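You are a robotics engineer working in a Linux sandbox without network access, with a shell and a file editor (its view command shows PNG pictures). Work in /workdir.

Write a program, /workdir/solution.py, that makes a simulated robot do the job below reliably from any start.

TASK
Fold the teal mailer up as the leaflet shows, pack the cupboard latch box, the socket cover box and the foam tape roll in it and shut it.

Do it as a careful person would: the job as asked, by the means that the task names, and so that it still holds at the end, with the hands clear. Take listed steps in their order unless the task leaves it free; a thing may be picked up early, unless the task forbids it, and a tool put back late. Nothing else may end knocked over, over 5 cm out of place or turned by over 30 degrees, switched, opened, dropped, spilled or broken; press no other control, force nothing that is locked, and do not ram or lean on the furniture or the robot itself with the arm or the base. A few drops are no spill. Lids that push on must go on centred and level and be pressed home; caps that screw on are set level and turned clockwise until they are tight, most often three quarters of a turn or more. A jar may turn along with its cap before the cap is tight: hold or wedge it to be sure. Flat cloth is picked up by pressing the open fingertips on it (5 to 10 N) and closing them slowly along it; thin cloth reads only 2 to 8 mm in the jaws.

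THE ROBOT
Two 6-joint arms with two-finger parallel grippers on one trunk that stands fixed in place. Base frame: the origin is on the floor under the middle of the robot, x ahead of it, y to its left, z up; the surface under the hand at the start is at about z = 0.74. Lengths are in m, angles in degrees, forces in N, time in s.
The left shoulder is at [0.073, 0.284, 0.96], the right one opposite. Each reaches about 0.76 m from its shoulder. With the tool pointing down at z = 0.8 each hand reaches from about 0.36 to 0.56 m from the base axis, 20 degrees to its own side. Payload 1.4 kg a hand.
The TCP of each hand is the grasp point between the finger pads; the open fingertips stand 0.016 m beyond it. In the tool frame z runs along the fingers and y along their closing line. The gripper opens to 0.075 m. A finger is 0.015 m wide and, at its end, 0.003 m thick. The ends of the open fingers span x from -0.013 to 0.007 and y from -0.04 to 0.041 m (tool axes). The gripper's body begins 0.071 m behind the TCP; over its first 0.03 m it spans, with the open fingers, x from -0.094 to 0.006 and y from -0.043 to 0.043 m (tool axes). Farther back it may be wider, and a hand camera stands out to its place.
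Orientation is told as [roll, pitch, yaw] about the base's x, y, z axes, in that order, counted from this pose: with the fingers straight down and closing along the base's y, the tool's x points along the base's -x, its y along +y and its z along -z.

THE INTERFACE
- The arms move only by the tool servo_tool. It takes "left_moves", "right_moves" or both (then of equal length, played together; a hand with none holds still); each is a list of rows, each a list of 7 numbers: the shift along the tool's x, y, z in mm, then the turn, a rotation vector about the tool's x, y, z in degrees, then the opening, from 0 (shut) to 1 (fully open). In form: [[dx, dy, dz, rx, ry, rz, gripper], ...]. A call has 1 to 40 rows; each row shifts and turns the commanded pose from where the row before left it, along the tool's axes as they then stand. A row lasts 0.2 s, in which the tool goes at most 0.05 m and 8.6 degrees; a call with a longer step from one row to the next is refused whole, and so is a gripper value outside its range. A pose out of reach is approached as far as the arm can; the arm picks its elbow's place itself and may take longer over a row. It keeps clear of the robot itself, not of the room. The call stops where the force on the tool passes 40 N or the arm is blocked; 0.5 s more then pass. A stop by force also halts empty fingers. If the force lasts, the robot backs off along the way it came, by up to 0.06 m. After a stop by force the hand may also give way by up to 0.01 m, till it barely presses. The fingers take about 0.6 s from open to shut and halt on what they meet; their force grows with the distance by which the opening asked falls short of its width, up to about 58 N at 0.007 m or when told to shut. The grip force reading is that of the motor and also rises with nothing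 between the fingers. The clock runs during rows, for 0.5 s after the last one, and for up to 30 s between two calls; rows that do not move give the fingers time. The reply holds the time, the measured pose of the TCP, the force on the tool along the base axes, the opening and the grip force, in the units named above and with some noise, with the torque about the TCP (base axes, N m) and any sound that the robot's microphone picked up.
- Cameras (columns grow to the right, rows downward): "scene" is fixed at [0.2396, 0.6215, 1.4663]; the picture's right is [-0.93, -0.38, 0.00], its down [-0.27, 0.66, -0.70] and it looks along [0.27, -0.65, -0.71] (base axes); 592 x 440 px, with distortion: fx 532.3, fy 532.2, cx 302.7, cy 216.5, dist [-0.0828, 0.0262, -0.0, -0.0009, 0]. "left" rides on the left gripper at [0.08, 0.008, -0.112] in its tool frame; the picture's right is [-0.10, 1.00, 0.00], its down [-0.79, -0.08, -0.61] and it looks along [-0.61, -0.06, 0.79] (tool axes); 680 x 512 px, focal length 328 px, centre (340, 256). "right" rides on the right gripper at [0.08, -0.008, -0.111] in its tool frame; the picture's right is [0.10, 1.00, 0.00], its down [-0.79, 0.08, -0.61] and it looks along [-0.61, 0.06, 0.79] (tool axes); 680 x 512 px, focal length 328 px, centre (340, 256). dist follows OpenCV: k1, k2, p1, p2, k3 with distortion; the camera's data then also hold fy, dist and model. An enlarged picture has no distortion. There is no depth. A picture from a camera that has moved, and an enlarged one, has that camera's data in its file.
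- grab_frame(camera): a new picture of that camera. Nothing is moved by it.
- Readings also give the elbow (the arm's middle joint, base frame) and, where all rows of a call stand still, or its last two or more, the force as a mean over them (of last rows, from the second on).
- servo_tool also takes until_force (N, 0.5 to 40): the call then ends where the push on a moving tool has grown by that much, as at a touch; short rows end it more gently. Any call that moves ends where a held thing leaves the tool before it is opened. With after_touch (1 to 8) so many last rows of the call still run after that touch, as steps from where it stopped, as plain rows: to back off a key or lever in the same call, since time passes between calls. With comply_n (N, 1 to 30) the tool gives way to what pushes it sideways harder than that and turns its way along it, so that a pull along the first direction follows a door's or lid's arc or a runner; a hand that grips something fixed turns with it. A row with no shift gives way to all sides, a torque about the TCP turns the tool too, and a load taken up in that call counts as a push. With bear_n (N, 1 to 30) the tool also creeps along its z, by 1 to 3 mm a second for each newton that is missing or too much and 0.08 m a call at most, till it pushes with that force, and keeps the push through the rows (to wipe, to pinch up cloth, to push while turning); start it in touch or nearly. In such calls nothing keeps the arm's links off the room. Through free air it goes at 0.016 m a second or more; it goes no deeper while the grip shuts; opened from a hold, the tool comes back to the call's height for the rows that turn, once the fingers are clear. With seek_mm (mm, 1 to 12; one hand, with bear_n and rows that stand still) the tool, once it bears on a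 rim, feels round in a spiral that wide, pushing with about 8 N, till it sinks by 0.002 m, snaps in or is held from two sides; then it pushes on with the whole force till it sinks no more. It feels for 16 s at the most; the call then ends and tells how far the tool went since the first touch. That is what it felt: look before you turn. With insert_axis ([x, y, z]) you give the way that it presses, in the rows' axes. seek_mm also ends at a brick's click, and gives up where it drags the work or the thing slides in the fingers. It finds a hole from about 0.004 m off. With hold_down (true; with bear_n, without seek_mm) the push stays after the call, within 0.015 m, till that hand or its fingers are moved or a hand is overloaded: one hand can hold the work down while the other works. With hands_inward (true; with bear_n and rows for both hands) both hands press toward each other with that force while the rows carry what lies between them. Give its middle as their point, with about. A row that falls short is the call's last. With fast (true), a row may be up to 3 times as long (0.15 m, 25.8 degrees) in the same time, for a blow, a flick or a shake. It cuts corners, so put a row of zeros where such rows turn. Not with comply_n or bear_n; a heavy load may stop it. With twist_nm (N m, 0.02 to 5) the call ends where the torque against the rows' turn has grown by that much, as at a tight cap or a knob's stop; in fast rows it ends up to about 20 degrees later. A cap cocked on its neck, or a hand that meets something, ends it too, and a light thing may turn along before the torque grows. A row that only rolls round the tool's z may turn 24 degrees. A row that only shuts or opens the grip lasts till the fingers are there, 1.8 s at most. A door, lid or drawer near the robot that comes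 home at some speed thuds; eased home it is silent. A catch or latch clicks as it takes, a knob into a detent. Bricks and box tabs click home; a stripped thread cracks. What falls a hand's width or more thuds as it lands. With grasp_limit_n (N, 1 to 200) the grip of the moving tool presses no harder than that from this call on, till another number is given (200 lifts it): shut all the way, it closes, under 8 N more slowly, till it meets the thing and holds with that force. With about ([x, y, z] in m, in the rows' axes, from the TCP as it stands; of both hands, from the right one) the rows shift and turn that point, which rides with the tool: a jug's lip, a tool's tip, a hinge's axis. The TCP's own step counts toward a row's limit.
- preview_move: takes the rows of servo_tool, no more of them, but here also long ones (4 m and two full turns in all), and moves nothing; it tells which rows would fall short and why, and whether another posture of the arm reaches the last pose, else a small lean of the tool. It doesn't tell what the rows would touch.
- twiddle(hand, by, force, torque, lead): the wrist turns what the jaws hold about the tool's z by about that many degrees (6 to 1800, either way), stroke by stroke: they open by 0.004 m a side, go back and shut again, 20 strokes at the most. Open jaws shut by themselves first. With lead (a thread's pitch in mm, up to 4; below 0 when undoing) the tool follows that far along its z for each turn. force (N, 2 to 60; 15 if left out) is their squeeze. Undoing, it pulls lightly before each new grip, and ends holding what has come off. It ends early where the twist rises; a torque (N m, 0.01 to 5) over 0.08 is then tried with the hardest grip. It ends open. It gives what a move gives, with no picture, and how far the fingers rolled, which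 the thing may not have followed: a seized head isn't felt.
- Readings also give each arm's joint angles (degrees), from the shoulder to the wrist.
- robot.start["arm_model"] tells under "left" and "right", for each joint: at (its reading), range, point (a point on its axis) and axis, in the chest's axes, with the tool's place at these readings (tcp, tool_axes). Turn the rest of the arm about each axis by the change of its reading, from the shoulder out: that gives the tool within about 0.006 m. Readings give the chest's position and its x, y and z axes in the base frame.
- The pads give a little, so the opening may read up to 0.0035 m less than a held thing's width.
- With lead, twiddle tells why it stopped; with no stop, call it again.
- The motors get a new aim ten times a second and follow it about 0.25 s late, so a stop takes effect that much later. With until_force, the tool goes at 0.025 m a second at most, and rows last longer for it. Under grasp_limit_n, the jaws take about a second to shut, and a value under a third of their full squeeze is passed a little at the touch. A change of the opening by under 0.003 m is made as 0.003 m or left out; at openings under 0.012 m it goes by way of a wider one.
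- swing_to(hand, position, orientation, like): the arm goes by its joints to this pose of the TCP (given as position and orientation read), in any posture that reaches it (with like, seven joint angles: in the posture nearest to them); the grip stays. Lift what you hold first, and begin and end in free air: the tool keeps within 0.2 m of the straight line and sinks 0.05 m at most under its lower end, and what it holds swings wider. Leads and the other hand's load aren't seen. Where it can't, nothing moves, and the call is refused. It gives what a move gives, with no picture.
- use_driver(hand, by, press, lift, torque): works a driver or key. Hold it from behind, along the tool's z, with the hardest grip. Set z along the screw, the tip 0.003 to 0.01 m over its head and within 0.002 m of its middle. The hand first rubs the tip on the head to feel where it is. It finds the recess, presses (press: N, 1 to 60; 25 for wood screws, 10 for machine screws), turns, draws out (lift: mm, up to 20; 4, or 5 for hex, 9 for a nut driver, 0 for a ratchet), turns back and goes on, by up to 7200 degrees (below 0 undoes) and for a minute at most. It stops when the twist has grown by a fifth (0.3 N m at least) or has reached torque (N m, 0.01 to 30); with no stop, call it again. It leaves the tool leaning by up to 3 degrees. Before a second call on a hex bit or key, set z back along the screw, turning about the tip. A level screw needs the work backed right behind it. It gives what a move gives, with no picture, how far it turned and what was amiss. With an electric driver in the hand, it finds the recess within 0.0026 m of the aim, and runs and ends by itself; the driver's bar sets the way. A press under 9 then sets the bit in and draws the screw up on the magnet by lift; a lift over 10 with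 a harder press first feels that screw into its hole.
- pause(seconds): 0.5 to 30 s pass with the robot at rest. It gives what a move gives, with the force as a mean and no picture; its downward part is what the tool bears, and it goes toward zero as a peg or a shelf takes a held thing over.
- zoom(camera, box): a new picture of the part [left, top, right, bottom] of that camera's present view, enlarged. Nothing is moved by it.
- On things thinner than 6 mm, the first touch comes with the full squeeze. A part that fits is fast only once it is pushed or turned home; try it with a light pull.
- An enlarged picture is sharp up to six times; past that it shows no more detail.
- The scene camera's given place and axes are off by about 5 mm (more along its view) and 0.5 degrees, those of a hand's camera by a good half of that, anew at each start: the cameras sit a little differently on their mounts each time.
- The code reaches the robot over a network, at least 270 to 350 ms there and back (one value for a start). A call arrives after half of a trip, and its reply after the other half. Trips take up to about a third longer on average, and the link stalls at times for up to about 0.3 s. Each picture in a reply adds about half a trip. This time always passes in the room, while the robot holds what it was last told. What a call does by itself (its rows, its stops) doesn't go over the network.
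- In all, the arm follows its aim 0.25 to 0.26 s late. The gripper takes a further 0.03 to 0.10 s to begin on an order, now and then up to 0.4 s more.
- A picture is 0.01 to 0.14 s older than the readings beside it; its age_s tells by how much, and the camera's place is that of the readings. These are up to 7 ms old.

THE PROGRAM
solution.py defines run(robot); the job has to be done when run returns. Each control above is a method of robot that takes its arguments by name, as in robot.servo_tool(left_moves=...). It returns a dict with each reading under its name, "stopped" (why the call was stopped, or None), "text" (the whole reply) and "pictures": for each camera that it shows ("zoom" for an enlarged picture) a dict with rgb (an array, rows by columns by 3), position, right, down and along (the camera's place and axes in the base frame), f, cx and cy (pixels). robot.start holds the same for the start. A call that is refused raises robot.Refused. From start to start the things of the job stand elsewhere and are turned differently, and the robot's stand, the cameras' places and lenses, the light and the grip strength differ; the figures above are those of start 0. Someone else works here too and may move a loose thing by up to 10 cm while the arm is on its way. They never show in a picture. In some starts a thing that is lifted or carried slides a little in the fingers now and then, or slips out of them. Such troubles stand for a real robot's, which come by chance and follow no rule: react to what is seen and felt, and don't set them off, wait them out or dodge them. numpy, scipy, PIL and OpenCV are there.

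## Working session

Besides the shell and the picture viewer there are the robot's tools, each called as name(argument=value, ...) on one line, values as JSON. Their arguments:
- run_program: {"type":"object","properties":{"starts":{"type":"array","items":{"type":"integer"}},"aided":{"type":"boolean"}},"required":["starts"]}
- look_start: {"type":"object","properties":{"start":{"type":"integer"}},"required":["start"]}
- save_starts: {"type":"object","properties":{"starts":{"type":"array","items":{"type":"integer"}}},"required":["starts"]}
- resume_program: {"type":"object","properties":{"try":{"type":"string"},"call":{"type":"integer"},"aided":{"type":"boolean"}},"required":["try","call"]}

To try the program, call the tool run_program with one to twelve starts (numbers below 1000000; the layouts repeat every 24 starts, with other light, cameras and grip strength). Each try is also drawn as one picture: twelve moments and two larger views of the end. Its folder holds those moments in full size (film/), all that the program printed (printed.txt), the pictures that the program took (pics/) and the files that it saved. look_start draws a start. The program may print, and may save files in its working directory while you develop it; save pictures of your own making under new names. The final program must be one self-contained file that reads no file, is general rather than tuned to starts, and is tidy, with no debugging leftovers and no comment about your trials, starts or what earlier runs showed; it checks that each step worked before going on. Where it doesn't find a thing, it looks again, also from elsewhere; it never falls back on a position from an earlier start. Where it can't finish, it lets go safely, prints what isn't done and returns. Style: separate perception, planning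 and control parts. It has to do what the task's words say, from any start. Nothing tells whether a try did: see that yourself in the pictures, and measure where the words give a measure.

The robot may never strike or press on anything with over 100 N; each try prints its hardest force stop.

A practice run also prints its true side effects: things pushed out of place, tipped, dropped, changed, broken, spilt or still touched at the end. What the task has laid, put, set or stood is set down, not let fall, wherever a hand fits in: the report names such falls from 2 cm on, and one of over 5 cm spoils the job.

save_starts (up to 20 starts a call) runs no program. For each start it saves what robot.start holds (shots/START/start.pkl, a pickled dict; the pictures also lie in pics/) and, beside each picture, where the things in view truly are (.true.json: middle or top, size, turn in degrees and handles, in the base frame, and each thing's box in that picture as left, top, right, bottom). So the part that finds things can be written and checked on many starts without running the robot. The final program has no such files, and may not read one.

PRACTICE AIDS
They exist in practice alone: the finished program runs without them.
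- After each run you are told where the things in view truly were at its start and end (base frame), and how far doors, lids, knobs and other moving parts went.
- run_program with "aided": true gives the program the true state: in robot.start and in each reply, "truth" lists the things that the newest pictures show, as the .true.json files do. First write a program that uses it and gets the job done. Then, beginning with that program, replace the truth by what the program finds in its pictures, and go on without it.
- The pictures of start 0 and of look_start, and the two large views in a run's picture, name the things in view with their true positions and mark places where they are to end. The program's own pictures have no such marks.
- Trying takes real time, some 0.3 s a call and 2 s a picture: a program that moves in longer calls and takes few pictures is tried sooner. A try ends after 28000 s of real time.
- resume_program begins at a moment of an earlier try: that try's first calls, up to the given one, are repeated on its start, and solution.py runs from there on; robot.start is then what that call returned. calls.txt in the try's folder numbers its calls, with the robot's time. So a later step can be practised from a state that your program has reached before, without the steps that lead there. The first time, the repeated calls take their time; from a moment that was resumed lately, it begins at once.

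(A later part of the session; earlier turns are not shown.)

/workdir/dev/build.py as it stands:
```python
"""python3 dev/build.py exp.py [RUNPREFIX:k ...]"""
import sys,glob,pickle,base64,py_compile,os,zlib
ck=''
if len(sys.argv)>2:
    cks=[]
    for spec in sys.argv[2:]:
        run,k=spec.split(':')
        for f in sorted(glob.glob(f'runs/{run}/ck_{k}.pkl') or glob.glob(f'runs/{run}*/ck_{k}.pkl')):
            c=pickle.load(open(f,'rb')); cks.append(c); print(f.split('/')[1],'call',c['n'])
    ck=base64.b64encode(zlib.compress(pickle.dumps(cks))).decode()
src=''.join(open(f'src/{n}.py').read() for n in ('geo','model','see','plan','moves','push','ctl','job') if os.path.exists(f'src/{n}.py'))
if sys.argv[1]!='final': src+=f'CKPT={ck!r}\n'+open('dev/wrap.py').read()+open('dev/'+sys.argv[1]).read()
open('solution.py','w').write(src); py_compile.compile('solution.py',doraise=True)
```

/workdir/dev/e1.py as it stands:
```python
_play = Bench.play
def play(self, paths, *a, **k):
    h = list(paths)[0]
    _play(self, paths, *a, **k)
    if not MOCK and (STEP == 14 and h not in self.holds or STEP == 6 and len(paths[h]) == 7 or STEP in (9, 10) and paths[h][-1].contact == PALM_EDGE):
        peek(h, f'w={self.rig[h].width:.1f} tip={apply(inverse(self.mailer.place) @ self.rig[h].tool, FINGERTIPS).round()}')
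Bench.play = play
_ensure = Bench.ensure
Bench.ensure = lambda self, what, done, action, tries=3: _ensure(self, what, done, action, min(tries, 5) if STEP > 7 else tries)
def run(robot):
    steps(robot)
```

```bash
cd /workdir; cat src/moves.py
```

```text
# ======================================================================= planning: the folding moves
# Paths are in the mailer's frame and written for the left hand.

FRONT, SIDE, BACK = 90.0, 0.0, -90.0  # yaws at which the hand's closing line points outward
FLAT = Mailer([0, 0, 0])


def moved_by(point, shift):
    return Waypoint(shifted(point.tool, shift), opening=point.opening)


def on_panel(mailer, name, point):
    """A point of the flat blank as it is carried by its panel, and the normal of the panel's inner face."""
    frame = mailer.local[PANEL[name]]
    return apply(frame, point), frame[:3, 2]


class Stroke:
    """The outer fingertip at work in an upright plane through the mailer, pointing inward by tilt."""

    def __init__(self, yaw, aside, tilt, opening=0.0):
        self.plane, self.aside, self.rotation, self.opening = turn("z", yaw), aside, lean(0, -tilt), opening

    def at(self, out, height, inward=0.0, down=0.0):
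        tool = pose(self.plane) @ fingertip((self.aside, out, height), self.rotation, self.opening / 2)
        return Waypoint(tool, self.plane @ (0, -inward, -down), self.opening)

    def arc(self, hinge, radius, angle, onward=0.0, squeeze=0.0, down=0.0):
        """On a panel that is folded up by angle, pushing it onward and toward its hinge."""
        cos, sin = cos_sin(angle)
        return self.at(hinge + radius * cos, radius * sin, squeeze * cos + onward * sin, squeeze * sin - onward * cos + down)


def base_hold(spot, rotation, force):
    over, on = fingertip((*spot, 15), rotation), fingertip((*spot, 2), rotation)
    return [Waypoint(backed(over, 105), opening=0), Waypoint(over), Waypoint(on), Waypoint(on, (0, 0, -force))]


def top_hold():
    over, near, on = (fingertip((-15, 87.5, z), turn("z", 10) @ lean(0, -55)) for z in (95, 82, 76))
    return [Waypoint(shifted(over, (0, 62, 25)), opening=0), Waypoint(over), Waypoint(near), Waypoint(on), Waypoint(on, (0, -3, -20))]


HOLDS = {"from the lid's side": base_hold((12, 25), lean(-90, -15, -28), 24),
         "from the front": base_hold((-18, -15), lean(90, 10, 20), 20),
         "inside": base_hold((7, 38), turn("x", -8) @ lean(0, 0, 31), 26),
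         "on the side wall": top_hold()}


def lift_front(aside):
    """The front wall's edge rides up on a finger pad that is pressed against it: way in, lift, way out."""
    pad, under = Stroke(FRONT, aside, 14, 40), Stroke(FRONT, aside, 35, 40)
    return ([pad.at(138, 60), pad.at(138, 10)],
            [pad.at(137, 0, 0, 5), pad.at(126, 0, 0, 5), pad.at(124, 0, 8, 5), pad.at(121, 0, 16, 5), pad.at(121, 0, 16)]
            + [pad.arc(HALF_X, 67, angle, min(5, 0.27 * angle) + 1.5, 16) for angle in (10, 18, 26, 36)],
            [pad.at(113, 36), pad.at(140, 30), under.at(142, 15)])


def hook_front():
    under = Stroke(FRONT, -30, 35, 40)
    return ([under.at(142, 15), under.at(140, 2), under.at(120, 2)]
            + [under.arc(HALF_X, 60, angle, min(3, 0.2 * angle)) for angle in (12, 30, 45, 60)]
            + [under.arc(HALF_X, 60, 40), under.at(135, 40)])


def fold_front():
    tip = Stroke(FRONT, -25, 48)
    return ([tip.at(140, 30), tip.at(135, 10)]
            + [tip.arc(HALF_X, 58, angle, min(3.5, 0.1 * angle)) for angle in np.linspace(10, 130, 9)],
            [tip.arc(HALF_X, 60, angle) for angle in (110, 90, 65)] + [tip.at(120, 70), tip.at(110, 130)])


def lift_edge(yaw, aside, hinge, edge, squeeze, top):
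    """The same for a long run of panels; it ends with the shut fingers before the lifted edge."""
    pad, tip = Stroke(yaw, aside, 12, 40), Stroke(yaw, aside, 55)
    radius = edge - hinge - 2.5
    cos, sin = cos_sin(top)
    return ([pad.at(edge + 12, 60), pad.at(edge + 12, 10)],
            [pad.at(edge + 11, 0, 0, 5), pad.at(edge, 0, 0, 5), pad.at(edge - 1, 0, squeeze + 2, 5), pad.at(edge - 1, 0, squeeze)]
            + [pad.arc(hinge, radius - 0.3 * angle, angle, 1.5, squeeze) for angle in np.linspace(5, top, 5)],
            [pad.at(hinge + radius * cos + 10, radius * sin - 12), pad.at(edge + 24, radius * sin - 20), tip.at(edge + 24, 30)])


def lift_lid(aside):
    return lift_edge(BACK, aside, HALF_X, LID_END, 7, 29)


def lift_strip(aside):
    return lift_edge(SIDE, aside, HALF_Y, STRIP_END, 6, 25)


def fold_back():
    tip, low = Stroke(BACK, -10, 55), Stroke(BACK, -10, 70)
    return ([tip.at(320, 30), tip.at(312, 7), tip.at(290, 7)]
            + [tip.arc(HALF_X, 226 - 0.15 * angle, angle, 1) for angle in (5, 15, 25, 35, 45, 55, 68)]
            + [tip.at(110, 160, 1.3), tip.at(88, 105, 2), tip.at(66, 60, 3.5)]
            + [tip.arc(HALF_X, 58, angle, 3.5) for angle in (92, 110)],
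            [low.at(60, 55), low.at(105, 45)])


def overfold(yaw, top):
    """One wall is bent far inward while the other hand braces the wall opposite.

    Each part is the path of this hand and of the other: way in, both walls inward, this one alone, way out.
    """
    this, steep, that = Stroke(yaw, -10, 70), Stroke(yaw, -10, 63), Stroke(-yaw, -10, 70)
    return [[[tip.at(105, 45)] for tip in (this, that)],
            [[tip.arc(HALF_X, 58, angle, min(3.5, 0.07 * (angle - 60))) for angle in (70, 85, 100, 115, 128)] for tip in (this, that)],
            [[this.arc(HALF_X, 58, 128, 2, down=3)] * 4 + [steep.arc(HALF_X, 58, a, 2, down=8 + (a - 140) / 6) for a in (140, 152, top)],
             [that.arc(HALF_X, radius, angle) for radius, angle in ((58, 110), (50, 90), (40, 70), (40, 45))]],
            [[this.arc(HALF_X, 58, 130, 1)] + [this.arc(HALF_X, 58, angle) for angle in (110, 90, 70)] + [this.at(105, 45)],
             [that.arc(HALF_X, 40, 45), that.arc(HALF_X, 50, 60)] + [that.arc(HALF_X, 58, 60)] * 2 + [that.at(105, 45)]]]


def wall_pinches(mailer):
    """Tool poses on the front wall, for either hand."""
    return [fingertip(on_panel(mailer, "front", (-96, -28 * sign, CARD / 2))[0], lean(90 * sign, 0, 90 - mailer["front"]))
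            for sign in (1, -1)]


def fold_ear(mailer, wall, top):
    """Way in, fold, way out."""
    name, front = f"left {wall} ear", wall == "front"

    def at(angle, force=0.0, off=0.0):
        point, normal = on_panel(mailer.but({name: angle}), name, (-74 if front else 74, 131, -4 - off))
        point[2] = np.interp(angle, (30, 90, 147), (19, 24, 20))
        yaw = np.interp(angle, (0, 90, 145), (10, 15, 22) if front else (3, 18, 35))
        return Waypoint(fingertip(point, turn("z", yaw) @ lean(0, -62)), force * normal, 0)

    start = at(0, off=25 if front else 14)
    return ([moved_by(start, (0, 55, 25)), start],
            [at(angle, min(2.7, 0.15 * angle)) for angle in np.linspace(0, top, 11)],
            [at(angle) for angle in (top - 20, top - 40, 85)] + [moved_by(at(70), (0, 30, 5)), moved_by(at(70), (0, 70, 25))])


def straighten(wall):
    """A nudge from behind that stands the front or the back wall upright: way in, nudge, way out."""
    sign, yaw, touch, clear = (-1, 15, 8, 38) if wall == "front" else (1, 0, 7, 78)

    def at(off, y, z, push=0.0):
        return Waypoint(fingertip((sign * (HALF_X + off), y, z), turn("z", yaw) @ lean(0, -60)), (-sign * push, 0, 0), 0)

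    return ([at(clear, 150, 65), at(clear, 80, 48)], [at(touch + 15, 80, 48, 1), at(touch, 80, 48, 3)],
            [at(touch + 25, 80, 48), at(touch + 30, 150, 65)])


def on_strip(outer, rolled, radius, height):
    top = min(0.7 * rolled, 88)
    folds = {"left outer": outer, "left top": top, "left inner": rolled - top}
    return on_panel(FLAT.but(folds), "left inner", (0, 173.2 + radius, height))


def swing_strip(slope):
    """The jaws take the edge, which stands at a slope over the hinge, and swing the strip up taut: way in, swing, way out."""
    def at(angle, opening, radius=134, pull=0.0):
        cos, sin = cos_sin(angle)
        rotation = turn("x", -min(62, 90 - angle)) @ lean(0, 0, 18)
        tool = fingertip((-12, HALF_Y + radius * cos, radius * sin), rotation, opening / 2)
        return Waypoint(tool, (0, pull * cos, pull * sin), opening)

    under, taken = max(3, slope - 8), max(26, slope + 2)
    return ([at(under + 7, 45, 180), at(under - 0.5, 45, 165), at(under, 45), at((under + taken) / 2, 45), at(taken, 12)],
            [at(angle, 0, pull=np.interp(angle, (40, 80), (5, 1.5))) for angle in np.linspace(taken + 2, 86, 8)],
            [at(angle, 0) for angle in (70, 55)] + [at(50, 30), at(48, 30, 185)])


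def raise_strip(outer):
    """From under the slanting strip until the outer wall stands; the jaws open on the way."""
    def at(angle, radius=13, force=2.0):
        tilt, opening = np.interp(angle, (40, 60, 88), (60, 55, 45)), np.interp(angle, (50, 88), (0, 60))
        point, normal = on_strip(angle, 0, radius, -3)
        return Waypoint(fingertip(point, turn("x", -tilt) @ lean(0, 0, angle / 6), -opening / 2), force * normal, opening)

    first = min(outer - 16, 40)
    return [at(first, 100, 0), at(first, force=0)] + [at(angle) for angle in (30, 40, 50, 60, 70, 80, 88) if angle > first]


def rolling(rolled):
    """The inner finger has rolled the strip so far over and down; the outer one comes to lie on the outer wall.

    The finger begins close to the creases, so that the first of them is the first to give way.
    """
    tilt = np.interp(rolled, (0, 40, 90, 120, 150, 175), (45, 42, 32, 18, 8, 0))
    radius = np.interp(rolled, (0, 40, 60, 100, 150), (13, 16, 25, 44, 52))
    point, normal = on_strip(91, rolled, radius, -1)
    point[0] = np.interp(rolled, (100, 160), (0, 26))
    outside = HALF_Y + CARD / 2 + np.interp(rolled, (40, 70, 100, 130, 170, 180), (40, 20, 5, 2, 0, -1.4))
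    opening = min(OPEN, (outside - point[1]) / cos_sin(tilt)[0])
    rotation = turn("x", -tilt) @ lean(0, 0, np.interp(rolled, (0, 90, 160), (15, 33, 42)))
    return Waypoint(fingertip(point, rotation, -opening / 2), 130 / (radius + 7) * normal * (0, rolled < 100, 1), opening)


def roll_strip(begun=0):
    return [rolling(rolled) for rolled in (0, 20, 40, 55, *range(70, 181, 10)) if rolled >= begun]


def straddle_strip(outer):
    """The open fingers go astride a strip that has sprung back, and the outer one stands its wall up again."""
    def at(angle, force):
        point, normal = on_panel(FLAT.but({"left outer": angle}), "left outer", (0, HALF_Y + 48, 0))
        rotation = turn("x", -np.interp(angle, (40, 91), (60, 40))) @ lean(0, 0, 30)
        return Waypoint(fingertip(point, rotation, OPEN / 2), force * normal, OPEN)

    first = at(outer - 10, 0)
    return [first._replace(tool=backed(first.tool, 70)), first] + [at(angle, 2) for angle in np.linspace(outer, 91, 5)]


def press_strip(opening, force=0.0, above=0.0):
    """The jaws guide the rolled wall while the edge of the palm bears on its top."""
    rotation = lean(0, 0, 42)
    tool = pose(rotation, (-36, HALF_Y + CARD / 2 - opening / 2, WALL + CARD + above) - rotation @ PALM_EDGE)
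    return Waypoint(tool, (0, 0, -force), opening, PALM_EDGE)


def packing_path(level):
    """A thing that is held squarely goes in from the side, clear of the lid, and down onto a level: way in, lowering."""
    def at(x, y, z):
        return Waypoint(fingertip((x, y, z + GRASP_HEIGHT), lean(-90, 0, 3)))

    return ([at(-25, 150, 105), at(-15, 0, 95), at(2, 0, 85)],
            [at(2, 0, level + 10), at(2, 0, level), at(2, 0, level)._replace(push=(0, 0, -2))])


OVER_TRAY = Waypoint(fingertip((-8, 20, 95), lean(-90, 0, 3)))


def lid_frame(mailer, angle=None):
    """Takes points of the lid as it stands upright on the upright back wall to where they are."""
    mailer = mailer if angle is None else mailer.but({"lid": angle})
    return mailer.local[PANEL["lid"]] @ inverse(FLAT.but({"back": 90}).local[PANEL["lid"]])


FLAP_HINGE = np.array([HALF_X, 0, CARD / 2 + WALL + LID])


def lid_pinch(mailer):
    return lid_frame(mailer) @ fingertip((HALF_X, 62, 148), lean(90, -52))


def flap_pinch(mailer):
    return lid_frame(mailer) @ about(FLAP_HINGE, "y", -mailer["flap"]) @ fingertip(FLAP_HINGE + (0, 58, 42), lean(90, -55))


def behind_flap(mailer, angle, off=0.0):
    """The shut fingers behind the tuck flap, with a push of 1 N."""
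    frame, (cos, sin) = lid_frame(mailer), cos_sin(angle)
    off += CARD / 2 + 14 * np.tan(np.radians(max(0, 30 - angle)))
    point = apply(frame, FLAP_HINGE + (off * cos - 52 * sin, 25, 52 * cos + off * sin))
    return Waypoint(fingertip(point, lean(0, 0, 35), 0, np.interp(angle, (60, 130), (6, 3))), frame[:3, :3] @ (-cos, 0, -sin), 0)


def fold_wing(mailer, top):
    """One finger sweeps the wing round; the other then closes on the lid's back: way in, fold, way out."""
    frame = lid_frame(mailer)

    def at(angle, force=0.0, off=0.0):
        cos, sin = cos_sin(angle)
        off += CARD / 2 + 18 * np.tan(np.radians(max(0, 20 - angle)))
        x = HALF_X - 46 * sin + off * cos + np.interp(angle, (70, 110), (3, 0))
        opening = min(OPEN, HALF_X + 2 - x) if angle > 90 else OPEN
        tool = frame @ fingertip((x, 82.2 + 46 * cos + off * sin, 130), lean(90, -52), opening / 2, 4)
        return Waypoint(tool, frame[:3, :3] @ (-force * cos, -force * sin, 0), opening)

    return ([moved_by(at(0, off=15), (0, 50, 20)), at(0, off=15)],
            [at(angle, np.interp(angle, (0, 15, 100, 140), (0, 2.5, 2.5, 0))) for angle in (*range(0, 151, 15), 160, top)],
            [at(angle) for angle in (145, 130, 110, 90, 75)] + [moved_by(at(75), (0, 60, 25))])


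def astride_lid(mailer, lid, flap, force, opening=None):
    """One finger bends the flap inward with that force; the other lies on the lid's back unless the opening is given."""
    frame, (cos, sin) = lid_frame(mailer, lid), cos_sin(flap)
    pitch = np.interp(lid, (5, 35, 60), (3, 8, 26))
    rotation = lean(-90, -np.interp(lid, (5, 40), (22, 5)), pitch)
    point = apply(frame, FLAP_HINGE + (CARD / 2 * cos - 47 * sin, -10, 47 * cos + CARD / 2 * sin))
    push = frame[:3, :3] @ (-force * cos, 0, -force * sin)
    if opening is None:
        opening = (apply(frame, FLAP_HINGE + (CARD / 2, 0, 0)) - point) @ frame[:3, 0] / (rotation[:, 1] @ frame[:3, 0]) + 2
        push = push - frame[:3, 0] * np.interp(lid, (10, 30), (0.5, 1.5))
    return Waypoint(fingertip(point, rotation, -opening / 2 - np.interp(flap + lid - pitch, (80, 110), (3, 0)), 5), push, opening)


def on_lid(mailer, lid, radius):
    """The rear finger on the lid's back, with a push of 1 N."""
    frame = lid_frame(mailer, lid)
    rotation = lean(-90, -5, np.interp(lid, (62, 66, 76, 90), (26, 15, 2, -4)))
    return Waypoint(fingertip(apply(frame, (HALF_X + CARD / 2, -10, CARD / 2 + WALL + radius)), rotation, 32.5, 5), -frame[:3, 0], 65)
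```

```bash
cd /workdir; cat src/ctl.py; cat src/plan.py
```

```text
# ======================================================================= control

STIFFNESS = np.array([80, 80, 80, 10, 10, 10.0])  # of the joints, N m per radian


class Arm:
    """What is known of one arm. 'Read' poses are the motors', the others are corrected."""

    def __init__(self, start, hand):
        self.hand = hand
        self.kinematics = Kinematics(start, hand)
        self.offsets, self.shift = np.zeros(6), np.zeros(3)
        self.opening, self.contact, self.load = OPEN, np.array(FINGERTIPS), np.zeros((0, 3))
        self.update(start)
        self.resync()
        self.camera = inverse(self.read) @ camera_frame(start["pictures"][hand])

    def update(self, reply):
        rotation = Rotation.from_euler("xyz", reply[f"{self.hand}_orientation"], degrees=True).as_matrix()
        self.angles = np.array(reply[f"{self.hand}_joint angles"])[Kinematics.USED]
        self.width = 1000 * reply[f"{self.hand}_width"]
        self.note(pose(rotation @ FINGERS_DOWN, 1000 * np.array(reply[f"{self.hand}_position"])))

    def note(self, read):
        self.read = shifted(read, self.shift)
        self.angles = self.kinematics.solve(self.read, self.angles)[0]

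    def base_shift(self, offsets, shift):
        """The arm's shift in all: the robot reads its tool's place nearly right in front of the shoulder."""
        forward, ahead = self.kinematics.forward, np.array([0, 20, 90, 70, 90, 0.0])
        return shift + forward(ahead)[:3, 3] - forward(ahead + offsets)[:3, 3]

    def camera_model(self):
        """The camera's present pose as it depends on the arm's errors."""
        angles = self.angles
        return lambda offsets, shift: shifted(self.kinematics.forward(angles + offsets), self.base_shift(offsets, shift)) @ self.camera

    def correct(self, offsets, shift):
        self.offsets, self.shift = offsets, self.base_shift(offsets, shift)
        self.kinematics.move_base(self.shift)
        self.read, self.command = shifted(self.read, self.shift), shifted(self.command, self.shift)
        self.aim = self.kinematics.forward(self.posture + offsets)

    def resync(self):
        """Take the place where the arm has got to as its command."""
        self.command, self.aim, self.posture, self.push = self.read, self.tool, self.angles, np.zeros(3)

    @property
    def tool(self):
        return self.kinematics.forward(self.angles + self.offsets)

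    @property
    def lag(self):
        """How far the fingertips are short of their aim."""
        return apply(self.aim, FINGERTIPS) - apply(self.tool, FINGERTIPS)

    def parts(self):
        tool, joints, _ = self.kinematics.chain(self.angles + self.offsets)
        return hand_parts(tool, self.width) + link_parts(joints)

    def levers(self, angles):
        """Motion of the point that pushes, in m for a radian of each joint."""
        tool, points, axes = self.kinematics.chain(angles)
        return np.cross(axes, apply(tool, self.contact) - points) / 1000

    def give(self, direction):
        """How many mm the fingertips yield to a newton along a direction."""
        return 1000 * ((self.levers(self.angles + self.offsets) @ direction) ** 2 / STIFFNESS).sum()

    def aim_at(self, goal, push, opening, contact):
        """Command the pose that takes the tool to a corrected one, with a point of it pushing with a force."""
        angles, miss = self.kinematics.solve(goal, self.posture + self.offsets)
        if miss > 12:
            raise Trouble(f"a pose is out of the {self.hand} arm's reach")
        self.posture, self.aim, self.push, self.opening, self.contact = angles - self.offsets, goal, push, opening, contact
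        self.command = self.kinematics.forward(self.posture + np.degrees(self.levers(angles) @ push / STIFFNESS))
        return self.command, opening

    def commands_to(self, point, count):
        tool, now = self.aim, (self.push, self.opening, self.contact)
        then = (point.push, self.opening if point.opening is None else point.opening, point.contact)
        return [self.aim_at(between(tool, point.tool, share), *(a + share * (b - a) for a, b in zip(now, then)))
                for share in np.linspace(0, 1, count + 1)[1:]]

    def rows_needed(self, point, step):
        """The last few mm down to the table are taken slowly."""
        distance, angle = gap(self.aim, point.tool)
        now, then = (np.vstack(hand_parts(tool, self.opening)[:2])[:, 2].min() - TABLE_Z for tool in (self.aim, point.tool))
        pushing = np.linalg.norm(point.push - self.push) / 3
        return int(np.ceil(max(1, distance / step, pushing + max(angle / 7, (now - then) / 3 * (then < 4)))))


def servo_rows(commands):
    """Rows that lead from the first of these (pose, opening) pairs through the others."""
    steps = [(inverse(before) @ after, opening) for (before, _), (after, opening) in zip(commands, commands[1:])]
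    return [[*map(float, step[:3, 3]), *map(float, rotation_vector(step[:3, :3])), float(np.clip(opening / OPEN, 0, 1))]
            for step, opening in steps]


class Rig:
    """Both arms, moved along paths of corrected poses, and the cameras."""

    def __init__(self, robot, room):
        self.robot, self.room = robot, room
        self.arms = {hand: Arm(robot.start, hand) for hand in HANDS}
        self.mounts = {camera: np.eye(4) for camera in (*HANDS, "scene")}
        self.scene = {key: value for key, value in robot.start["pictures"]["scene"].items() if key != "rgb"}
        self.clicks = 0

    def __getitem__(self, hand):
        return self.arms[hand]

    def take(self, reply):
        for arm in self.arms.values():
            arm.update(reply)
        self.clicks += sum(line.count("click") for line in reply["text"].splitlines() if "heard" in line)
        return reply

    def send(self, rows, **options):
        for first in range(0, len(next(iter(rows.values()))), 40):
            moves = {f"{hand}_moves": part[first:first + 40] for hand, part in rows.items()}
            reply = self.take(self.robot.servo_tool(**moves, **options))
            if reply["stopped"]:
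                for arm in self.arms.values():
                    arm.resync()
                raise Trouble(f"a move was stopped: {reply['stopped']}")
            if "out of reach" in reply["text"]:
                raise Trouble("a move fell short")

    def draft(self, paths, step, shares):
        """The arms as they will be after these paths, played with a share of their pushes, and their commands on the way."""
        arms = {hand: copy.copy(self[hand]) for hand in paths}
        commands = {hand: [(arm.command, arm.opening)] for hand, arm in arms.items()}
        for index in range(max(map(len, paths.values()))):
            points = {hand: path[min(index, len(path) - 1)] for hand, path in paths.items()}
            points = {hand: point._replace(push=shares[hand] * np.array(point.push)) for hand, point in points.items()}
            count = max(arms[hand].rows_needed(point, step) for hand, point in points.items())
            for hand, point in points.items():
                commands[hand] += arms[hand].commands_to(point, count)
        return arms, commands

    def falling_short(self, commands):
        """The hands whose commands the robot would not follow to the end."""
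        moves = {f"{hand}_moves": servo_rows(part[:-1:len(part) // 40 + 1] + part[-1:]) for hand, part in commands.items()}
        text = self.robot.preview_move(**moves)["text"]
        return [hand for hand in commands if f"{hand} hand would fall short" in text]

    def move(self, paths, step=35.0, rest=0, **options):
        """Play paths together (hand: poses or waypoints), at most step mm a row, and then so many still rows.

        A push commands a pose well beyond the real one; it is eased where the robot would not accept that pose.
        """
        paths = {hand: [point if isinstance(point, Waypoint) else Waypoint(point) for point in path] for hand, path in paths.items()}
        shares = dict.fromkeys(paths, 1.0)
        for _ in range(8):
            arms, commands = self.draft(paths, step, shares)
            short = self.falling_short(commands)
            if not short:
                for hand, arm in arms.items():
                    vars(self[hand]).update(vars(arm))
                return self.send({hand: servo_rows(part + part[-1:] * rest) for hand, part in commands.items()}, **options)
            if not any(np.any(point.push) for hand in short for point in paths[hand]):
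                break
            shares.update({hand: 0.87 * shares[hand] for hand in short})
        raise Trouble(f"the {short[0]} arm would meet the robot or a joint's end")

    def grip(self, hand, opening, limit=200):
        self[hand].opening = opening
        self.send({hand: [[0.0] * 6 + [float(opening / OPEN)]]}, grasp_limit_n=limit)
        return self[hand].width

    def wait(self, seconds):
        self.take(self.robot.pause(seconds=seconds))

    def obstacle(self, hand):
        """The other arm, as something to measure distances from."""
        return cKDTree(np.vstack(self[other(hand)].parts()))

    def swing(self, hand, angles, opening=None):
        """Go to a posture through free air."""
        arm = self[hand]
        arm.opening = arm.opening if opening is None else opening
        self.move({hand: list(map(arm.kinematics.forward, plan_route(arm, angles, self.room, self.obstacle(hand))))}, step=45)
        if np.any(np.greater(gap(arm.command, arm.read), (16, 3.5))):
            arm.resync()

    def travel(self, hand, tool, opening=None):
        angles = posture_for(self[hand], tool, slack=0.5)
        if angles is None:
            raise Trouble(f"a pose is out of the {hand} arm's reach")
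        self.swing(hand, angles, opening)

    def rest(self, *hands):
        for hand in hands or HANDS:
            if gap(self[hand].aim, standby(hand))[0] > 5:
                self.travel(hand, standby(hand))

    def view(self, camera, around=None):
        """A new view; the scene camera's is enlarged if a point and a radius around it are given."""
        if around:
            local = apply(inverse(camera_frame(self.scene)), around[0])
            middle = local[:2] / local[2] * self.scene["f"] + (self.scene["cx"], self.scene["cy"])
            half = np.array([1, 0.75]) * around[1] / local[2] * self.scene["f"]
            limit = 2 * np.array([self.scene["cx"], self.scene["cy"]]) - 24
            box = [*np.clip(middle - half, 0, limit - half), *np.clip(middle + half, half, limit)]
            picture = self.robot.zoom(camera=camera, box=[int(edge) for edge in box])["pictures"]["zoom"]
        else:
            picture = self.robot.grab_frame(camera=camera)["pictures"][camera]
        frame, doubt = camera_frame(picture), (1.5, 0.1)
        if camera in HANDS:
            arm = self[camera]
            arm.note(frame @ inverse(arm.camera))
            frame, doubt = arm.tool @ arm.camera, np.array([1.0, 0.25]) * (1 + np.linalg.norm(arm.push) / 6)
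        parts = [part for hand, arm in self.arms.items() for index, part in enumerate(arm.parts())
                 if hand != camera or index in SEEN_BY_OWN_CAMERA]
        return View(picture, frame @ self.mounts[camera], doubt, parts)


# ======================================================================= planning: postures and routes

STAND_FRONT = 165.0  # the robot's own stand reaches nearly this far forward
MIRROR = np.diag([1.0, -1.0, 1.0, 1.0])
SIGHT_ORIGIN = np.array([80.0, 0.0, -112.0])  # a hand's camera, in its tool frame
SIGHT_LINE = unit([-0.33, 0.0, 0.94])         # the middle of what the fingers leave of its view


class Waypoint(NamedTuple):
    """A tool pose, the force with which a point of the hand is to push there, and the opening (None: as it is)."""

    tool: np.ndarray
    push: tuple = (0, 0, 0)
    opening: float = None
    contact: tuple = FINGERTIPS


def lean(yaw=0.0, roll=0.0, pitch=0.0):
    """Fingers down and turned by yaw; then roll > 0 points them toward +Y, pitch > 0 toward +X."""
    return turn("y", -pitch) @ turn("x", roll) @ turn("z", yaw) @ FINGERS_DOWN


def fingertip(point, rotation, across=0.0, along=0.0):
    """Tool pose that puts the fingertips (or a spot that far off them along the tool's y and x) at a point."""
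    return pose(rotation, np.asarray(point, float) - rotation @ [along, across, TIP])


def backed(tool, distance):
    return tool @ pose(None, (0, 0, -distance))


def for_hand(hand, tool):
    """A pose written for the left hand, mirrored for the right one."""
    return tool if hand == "left" else MIRROR @ tool @ MIRROR


def standby(hand):
    return for_hand(hand, pose(lean(), (345, 310, 930)))


def posture_for(arm, goal, slack=3.0):
    """Joint angles that reach a pose with some slack to the limits and clear of the stand, or None."""
    kinematics = arm.kinematics
    wrist = apply(goal, (-44, 0, -150)) - kinematics.points[0]
    corners = apply(goal, [(95, 0, -111), (6, 45, -90), (6, -45, -90), (-94, 45, -90), (-94, -45, -90), (-44, 0, -190)])
    if np.linalg.norm(wrist) > 590 or np.any((corners[:, 0] < STAND_FRONT) & (corners[:, 2] < 900)):
        return None
    guess = np.array([np.degrees(np.arctan2(wrist[1], wrist[0])) * kinematics.axes[0, 2], 30, 90, 55, 90, 0])
    seen = kinematics.forward(guess)[:3, :3].T @ goal[:3, 0]
    sense = kinematics.axes[5] @ kinematics.tool[:3, 2]
    guess[5] = np.clip(sense * np.degrees(np.arctan2(seen[1], seen[0])), -110, 110)
    angles, miss = kinematics.solve(goal, guess)
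    room = np.minimum(angles - arm.offsets - kinematics.limits[:, 0], kinematics.limits[:, 1] - angles + arm.offsets)
    return angles if miss < 0.5 and room.min() > slack and 25 < angles[2] < 165 - 2 * slack else None


class Room:
    """What the arms have to keep clear of."""

    def __init__(self):
        self.mailer = None
        self.table = None

    def spare(self, arm, angles, other_arm):
        """By how much an arm in this posture is farther than it has to be from everything."""
        tool, joints, _ = arm.kinematics.chain(angles)
        points = np.vstack(hand_parts(tool, arm.opening) + link_parts(joints)[1:] + [apply(tool, arm.load)])
        spares = [points[:, 2].min() - TABLE_Z - 30, np.maximum(points[:, 0] - STAND_FRONT, points[:, 2] - 900).min(),
                  other_arm.query(points, distance_upper_bound=100)[0].min() - 35]
        if self.mailer:
            spares.append(self.mailer.distance(points) - 14)
        if self.table:
            spares.append(self.table.leaflet_distance(points).min() - 15)
        return min(spares)


def plan_route(arm, end, room, other_arm):
    """Postures that lead to another one by way of the lifts that keep the arm clearest."""
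    start, forward = arm.posture + arm.offsets, arm.kinematics.forward

    def lifts(angles):
        tool = forward(angles)
        raised = [backed(tool, 50), shifted(tool, (0, 0, 80)), shifted(backed(tool, 50), (0, 60 * SIDES[arm.hand], 70))]
        return [[]] + [[arm.kinematics.solve(goal, angles)[0]] for goal in raised]

    def spread(stops):
        return np.vstack([np.linspace(a, b, int(np.abs(b - a).max() / 5.5) + 2)[1:] for a, b in zip(stops, stops[1:])])

    def intrusion(postures):
        spares = np.array([room.spare(arm, angles, other_arm) for angles in postures])
        steps = np.arange(len(spares))
        allowed = np.minimum(0, np.minimum(at_start + 3 * steps, at_end + 3 * steps[::-1]) - 1)
        return (np.minimum(0, spares - allowed) ** 2).sum()

    at_start, at_end = room.spare(arm, start, other_arm), room.spare(arm, end, other_arm)
    routes = [spread([start, end])]
    costs = [intrusion(routes[0])]
    if costs[0] > 4:
        middles, leaving, arriving = ([], [posture_for(arm, standby(arm.hand))]), lifts(start), lifts(end)
        for route in sorted((spread([start, *a, *b, *c, end]) for a in leaving for b in middles for c in arriving), key=len):
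            routes.append(route)
            costs.append(intrusion(route))
            if costs[-1] <= 4:
                break
    return routes[int(np.argmin(costs))]


def viewpoints(arm, target, room, other_arm, distances, spare=15.0):
    """Postures from which the hand's camera has a point in view."""
    found = []
    for yaw, roll, pitch in lattice((-120, 40, 5), (-54, 18, 5), (-15, 30, 4)):
        for distance in distances:
            rotation = for_hand(arm.hand, pose(lean(yaw, roll, pitch)))[:3, :3]
            angles = posture_for(arm, pose(rotation, target - rotation @ (SIGHT_ORIGIN + distance * SIGHT_LINE)), 8)
            if angles is not None and room.spare(arm, angles, other_arm) > spare:
                found.append(angles)
    return found


def varied_tour(postures, start, count):
    """So many postures that differ most from each other, in a short order."""
    postures, chosen = np.array(postures), [0]
    while len(chosen) < min(count, len(postures)):
        apart = np.linalg.norm((postures[:, None] - postures[chosen]) * (2, 2, 1, 1, 1, 0.5), axis=2)
        chosen.append(int(apart.min(1).argmax()))
    tour = [start]
    while chosen:
        nearest = min(chosen, key=lambda index: np.abs(postures[index] - tour[-1]).max())
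        chosen.remove(nearest)
        tour.append(postures[nearest])
    return tour[1:]


# ======================================================================= planning: grasps

GRASP_HEIGHT = 6.0  # of the fingertips over the bottom of a thing


def grasps(item, loose):
    """Tool poses on a thing, in its own frame, the squarest first; loose ones lean and leave it askew in the hand."""
    found = []
    for yaw in range(0, 360, 30) if item.round else (0, 180):
        for pitch, skew, roll, shift in lattice((0, 36, 5), (-20, 20, 5), (-6, 6, 3), (0, 18, 2)) if loose else [(0, 0, 0, 0)]:
            if not (item.round and (skew or shift)):
                tool = fingertip((-shift, 0, GRASP_HEIGHT + abs(roll) / 2 + pitch / 12), turn("z", skew) @ lean(0, roll, pitch))
                found.append((pitch + 1.5 * abs(skew) + 3 * abs(roll) + shift, pose(turn("z", yaw)) @ tool))
    return [tool for _, tool in sorted(found, key=lambda pair: pair[0])]


def can_grasp(arm, tool):
    return all(posture_for(arm, goal) is not None for goal in (tool, backed(tool, 70)))


def choose_grasp(arm, item, place, others, loose):
    """The squarest grasp that the arm reaches with its open hand clear of the other things, or None."""
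    for grasp in grasps(item, loose):
        hand = np.vstack(hand_parts(place @ grasp, OPEN))
        if all(thing.distance(hand[hand[:, 2] > TABLE_Z + 10]) > 6 for thing in others) and can_grasp(arm, place @ grasp):
            return grasp
    return None


def parking_place(arm, item, grasp, others, room):
    """A free place far to the arm's side, where the thing can be set down with this grasp and taken up squarely."""
    spots = lattice((265, 535, 19), (385, 565, 13), (-180, 150, 12))
    for x, y, yaw in sorted(spots, key=lambda spot: max(485 - spot[1], (spot[1] - 485) / 5) + 0.15 * abs(spot[0] - 380) + 40 * abs(cos_sin(spot[2])[1])):
        place = on_table(x, y * SIDES[arm.hand], yaw)
        hull = apply(place, item.hull)
        if (room.table.margin(hull).min() > 22 and all(thing.distance(hull) > (20 if thing is room.mailer else 45) for thing in others)
                and can_grasp(arm, place @ grasp) and choose_grasp(arm, item, place, others, False) is not None):
            return place
    raise Trouble(f"there is no room to set the {item.name} aside")
```

```bash
cd /workdir; python3 dev/build.py e1.py
```

```text
(no output)
```

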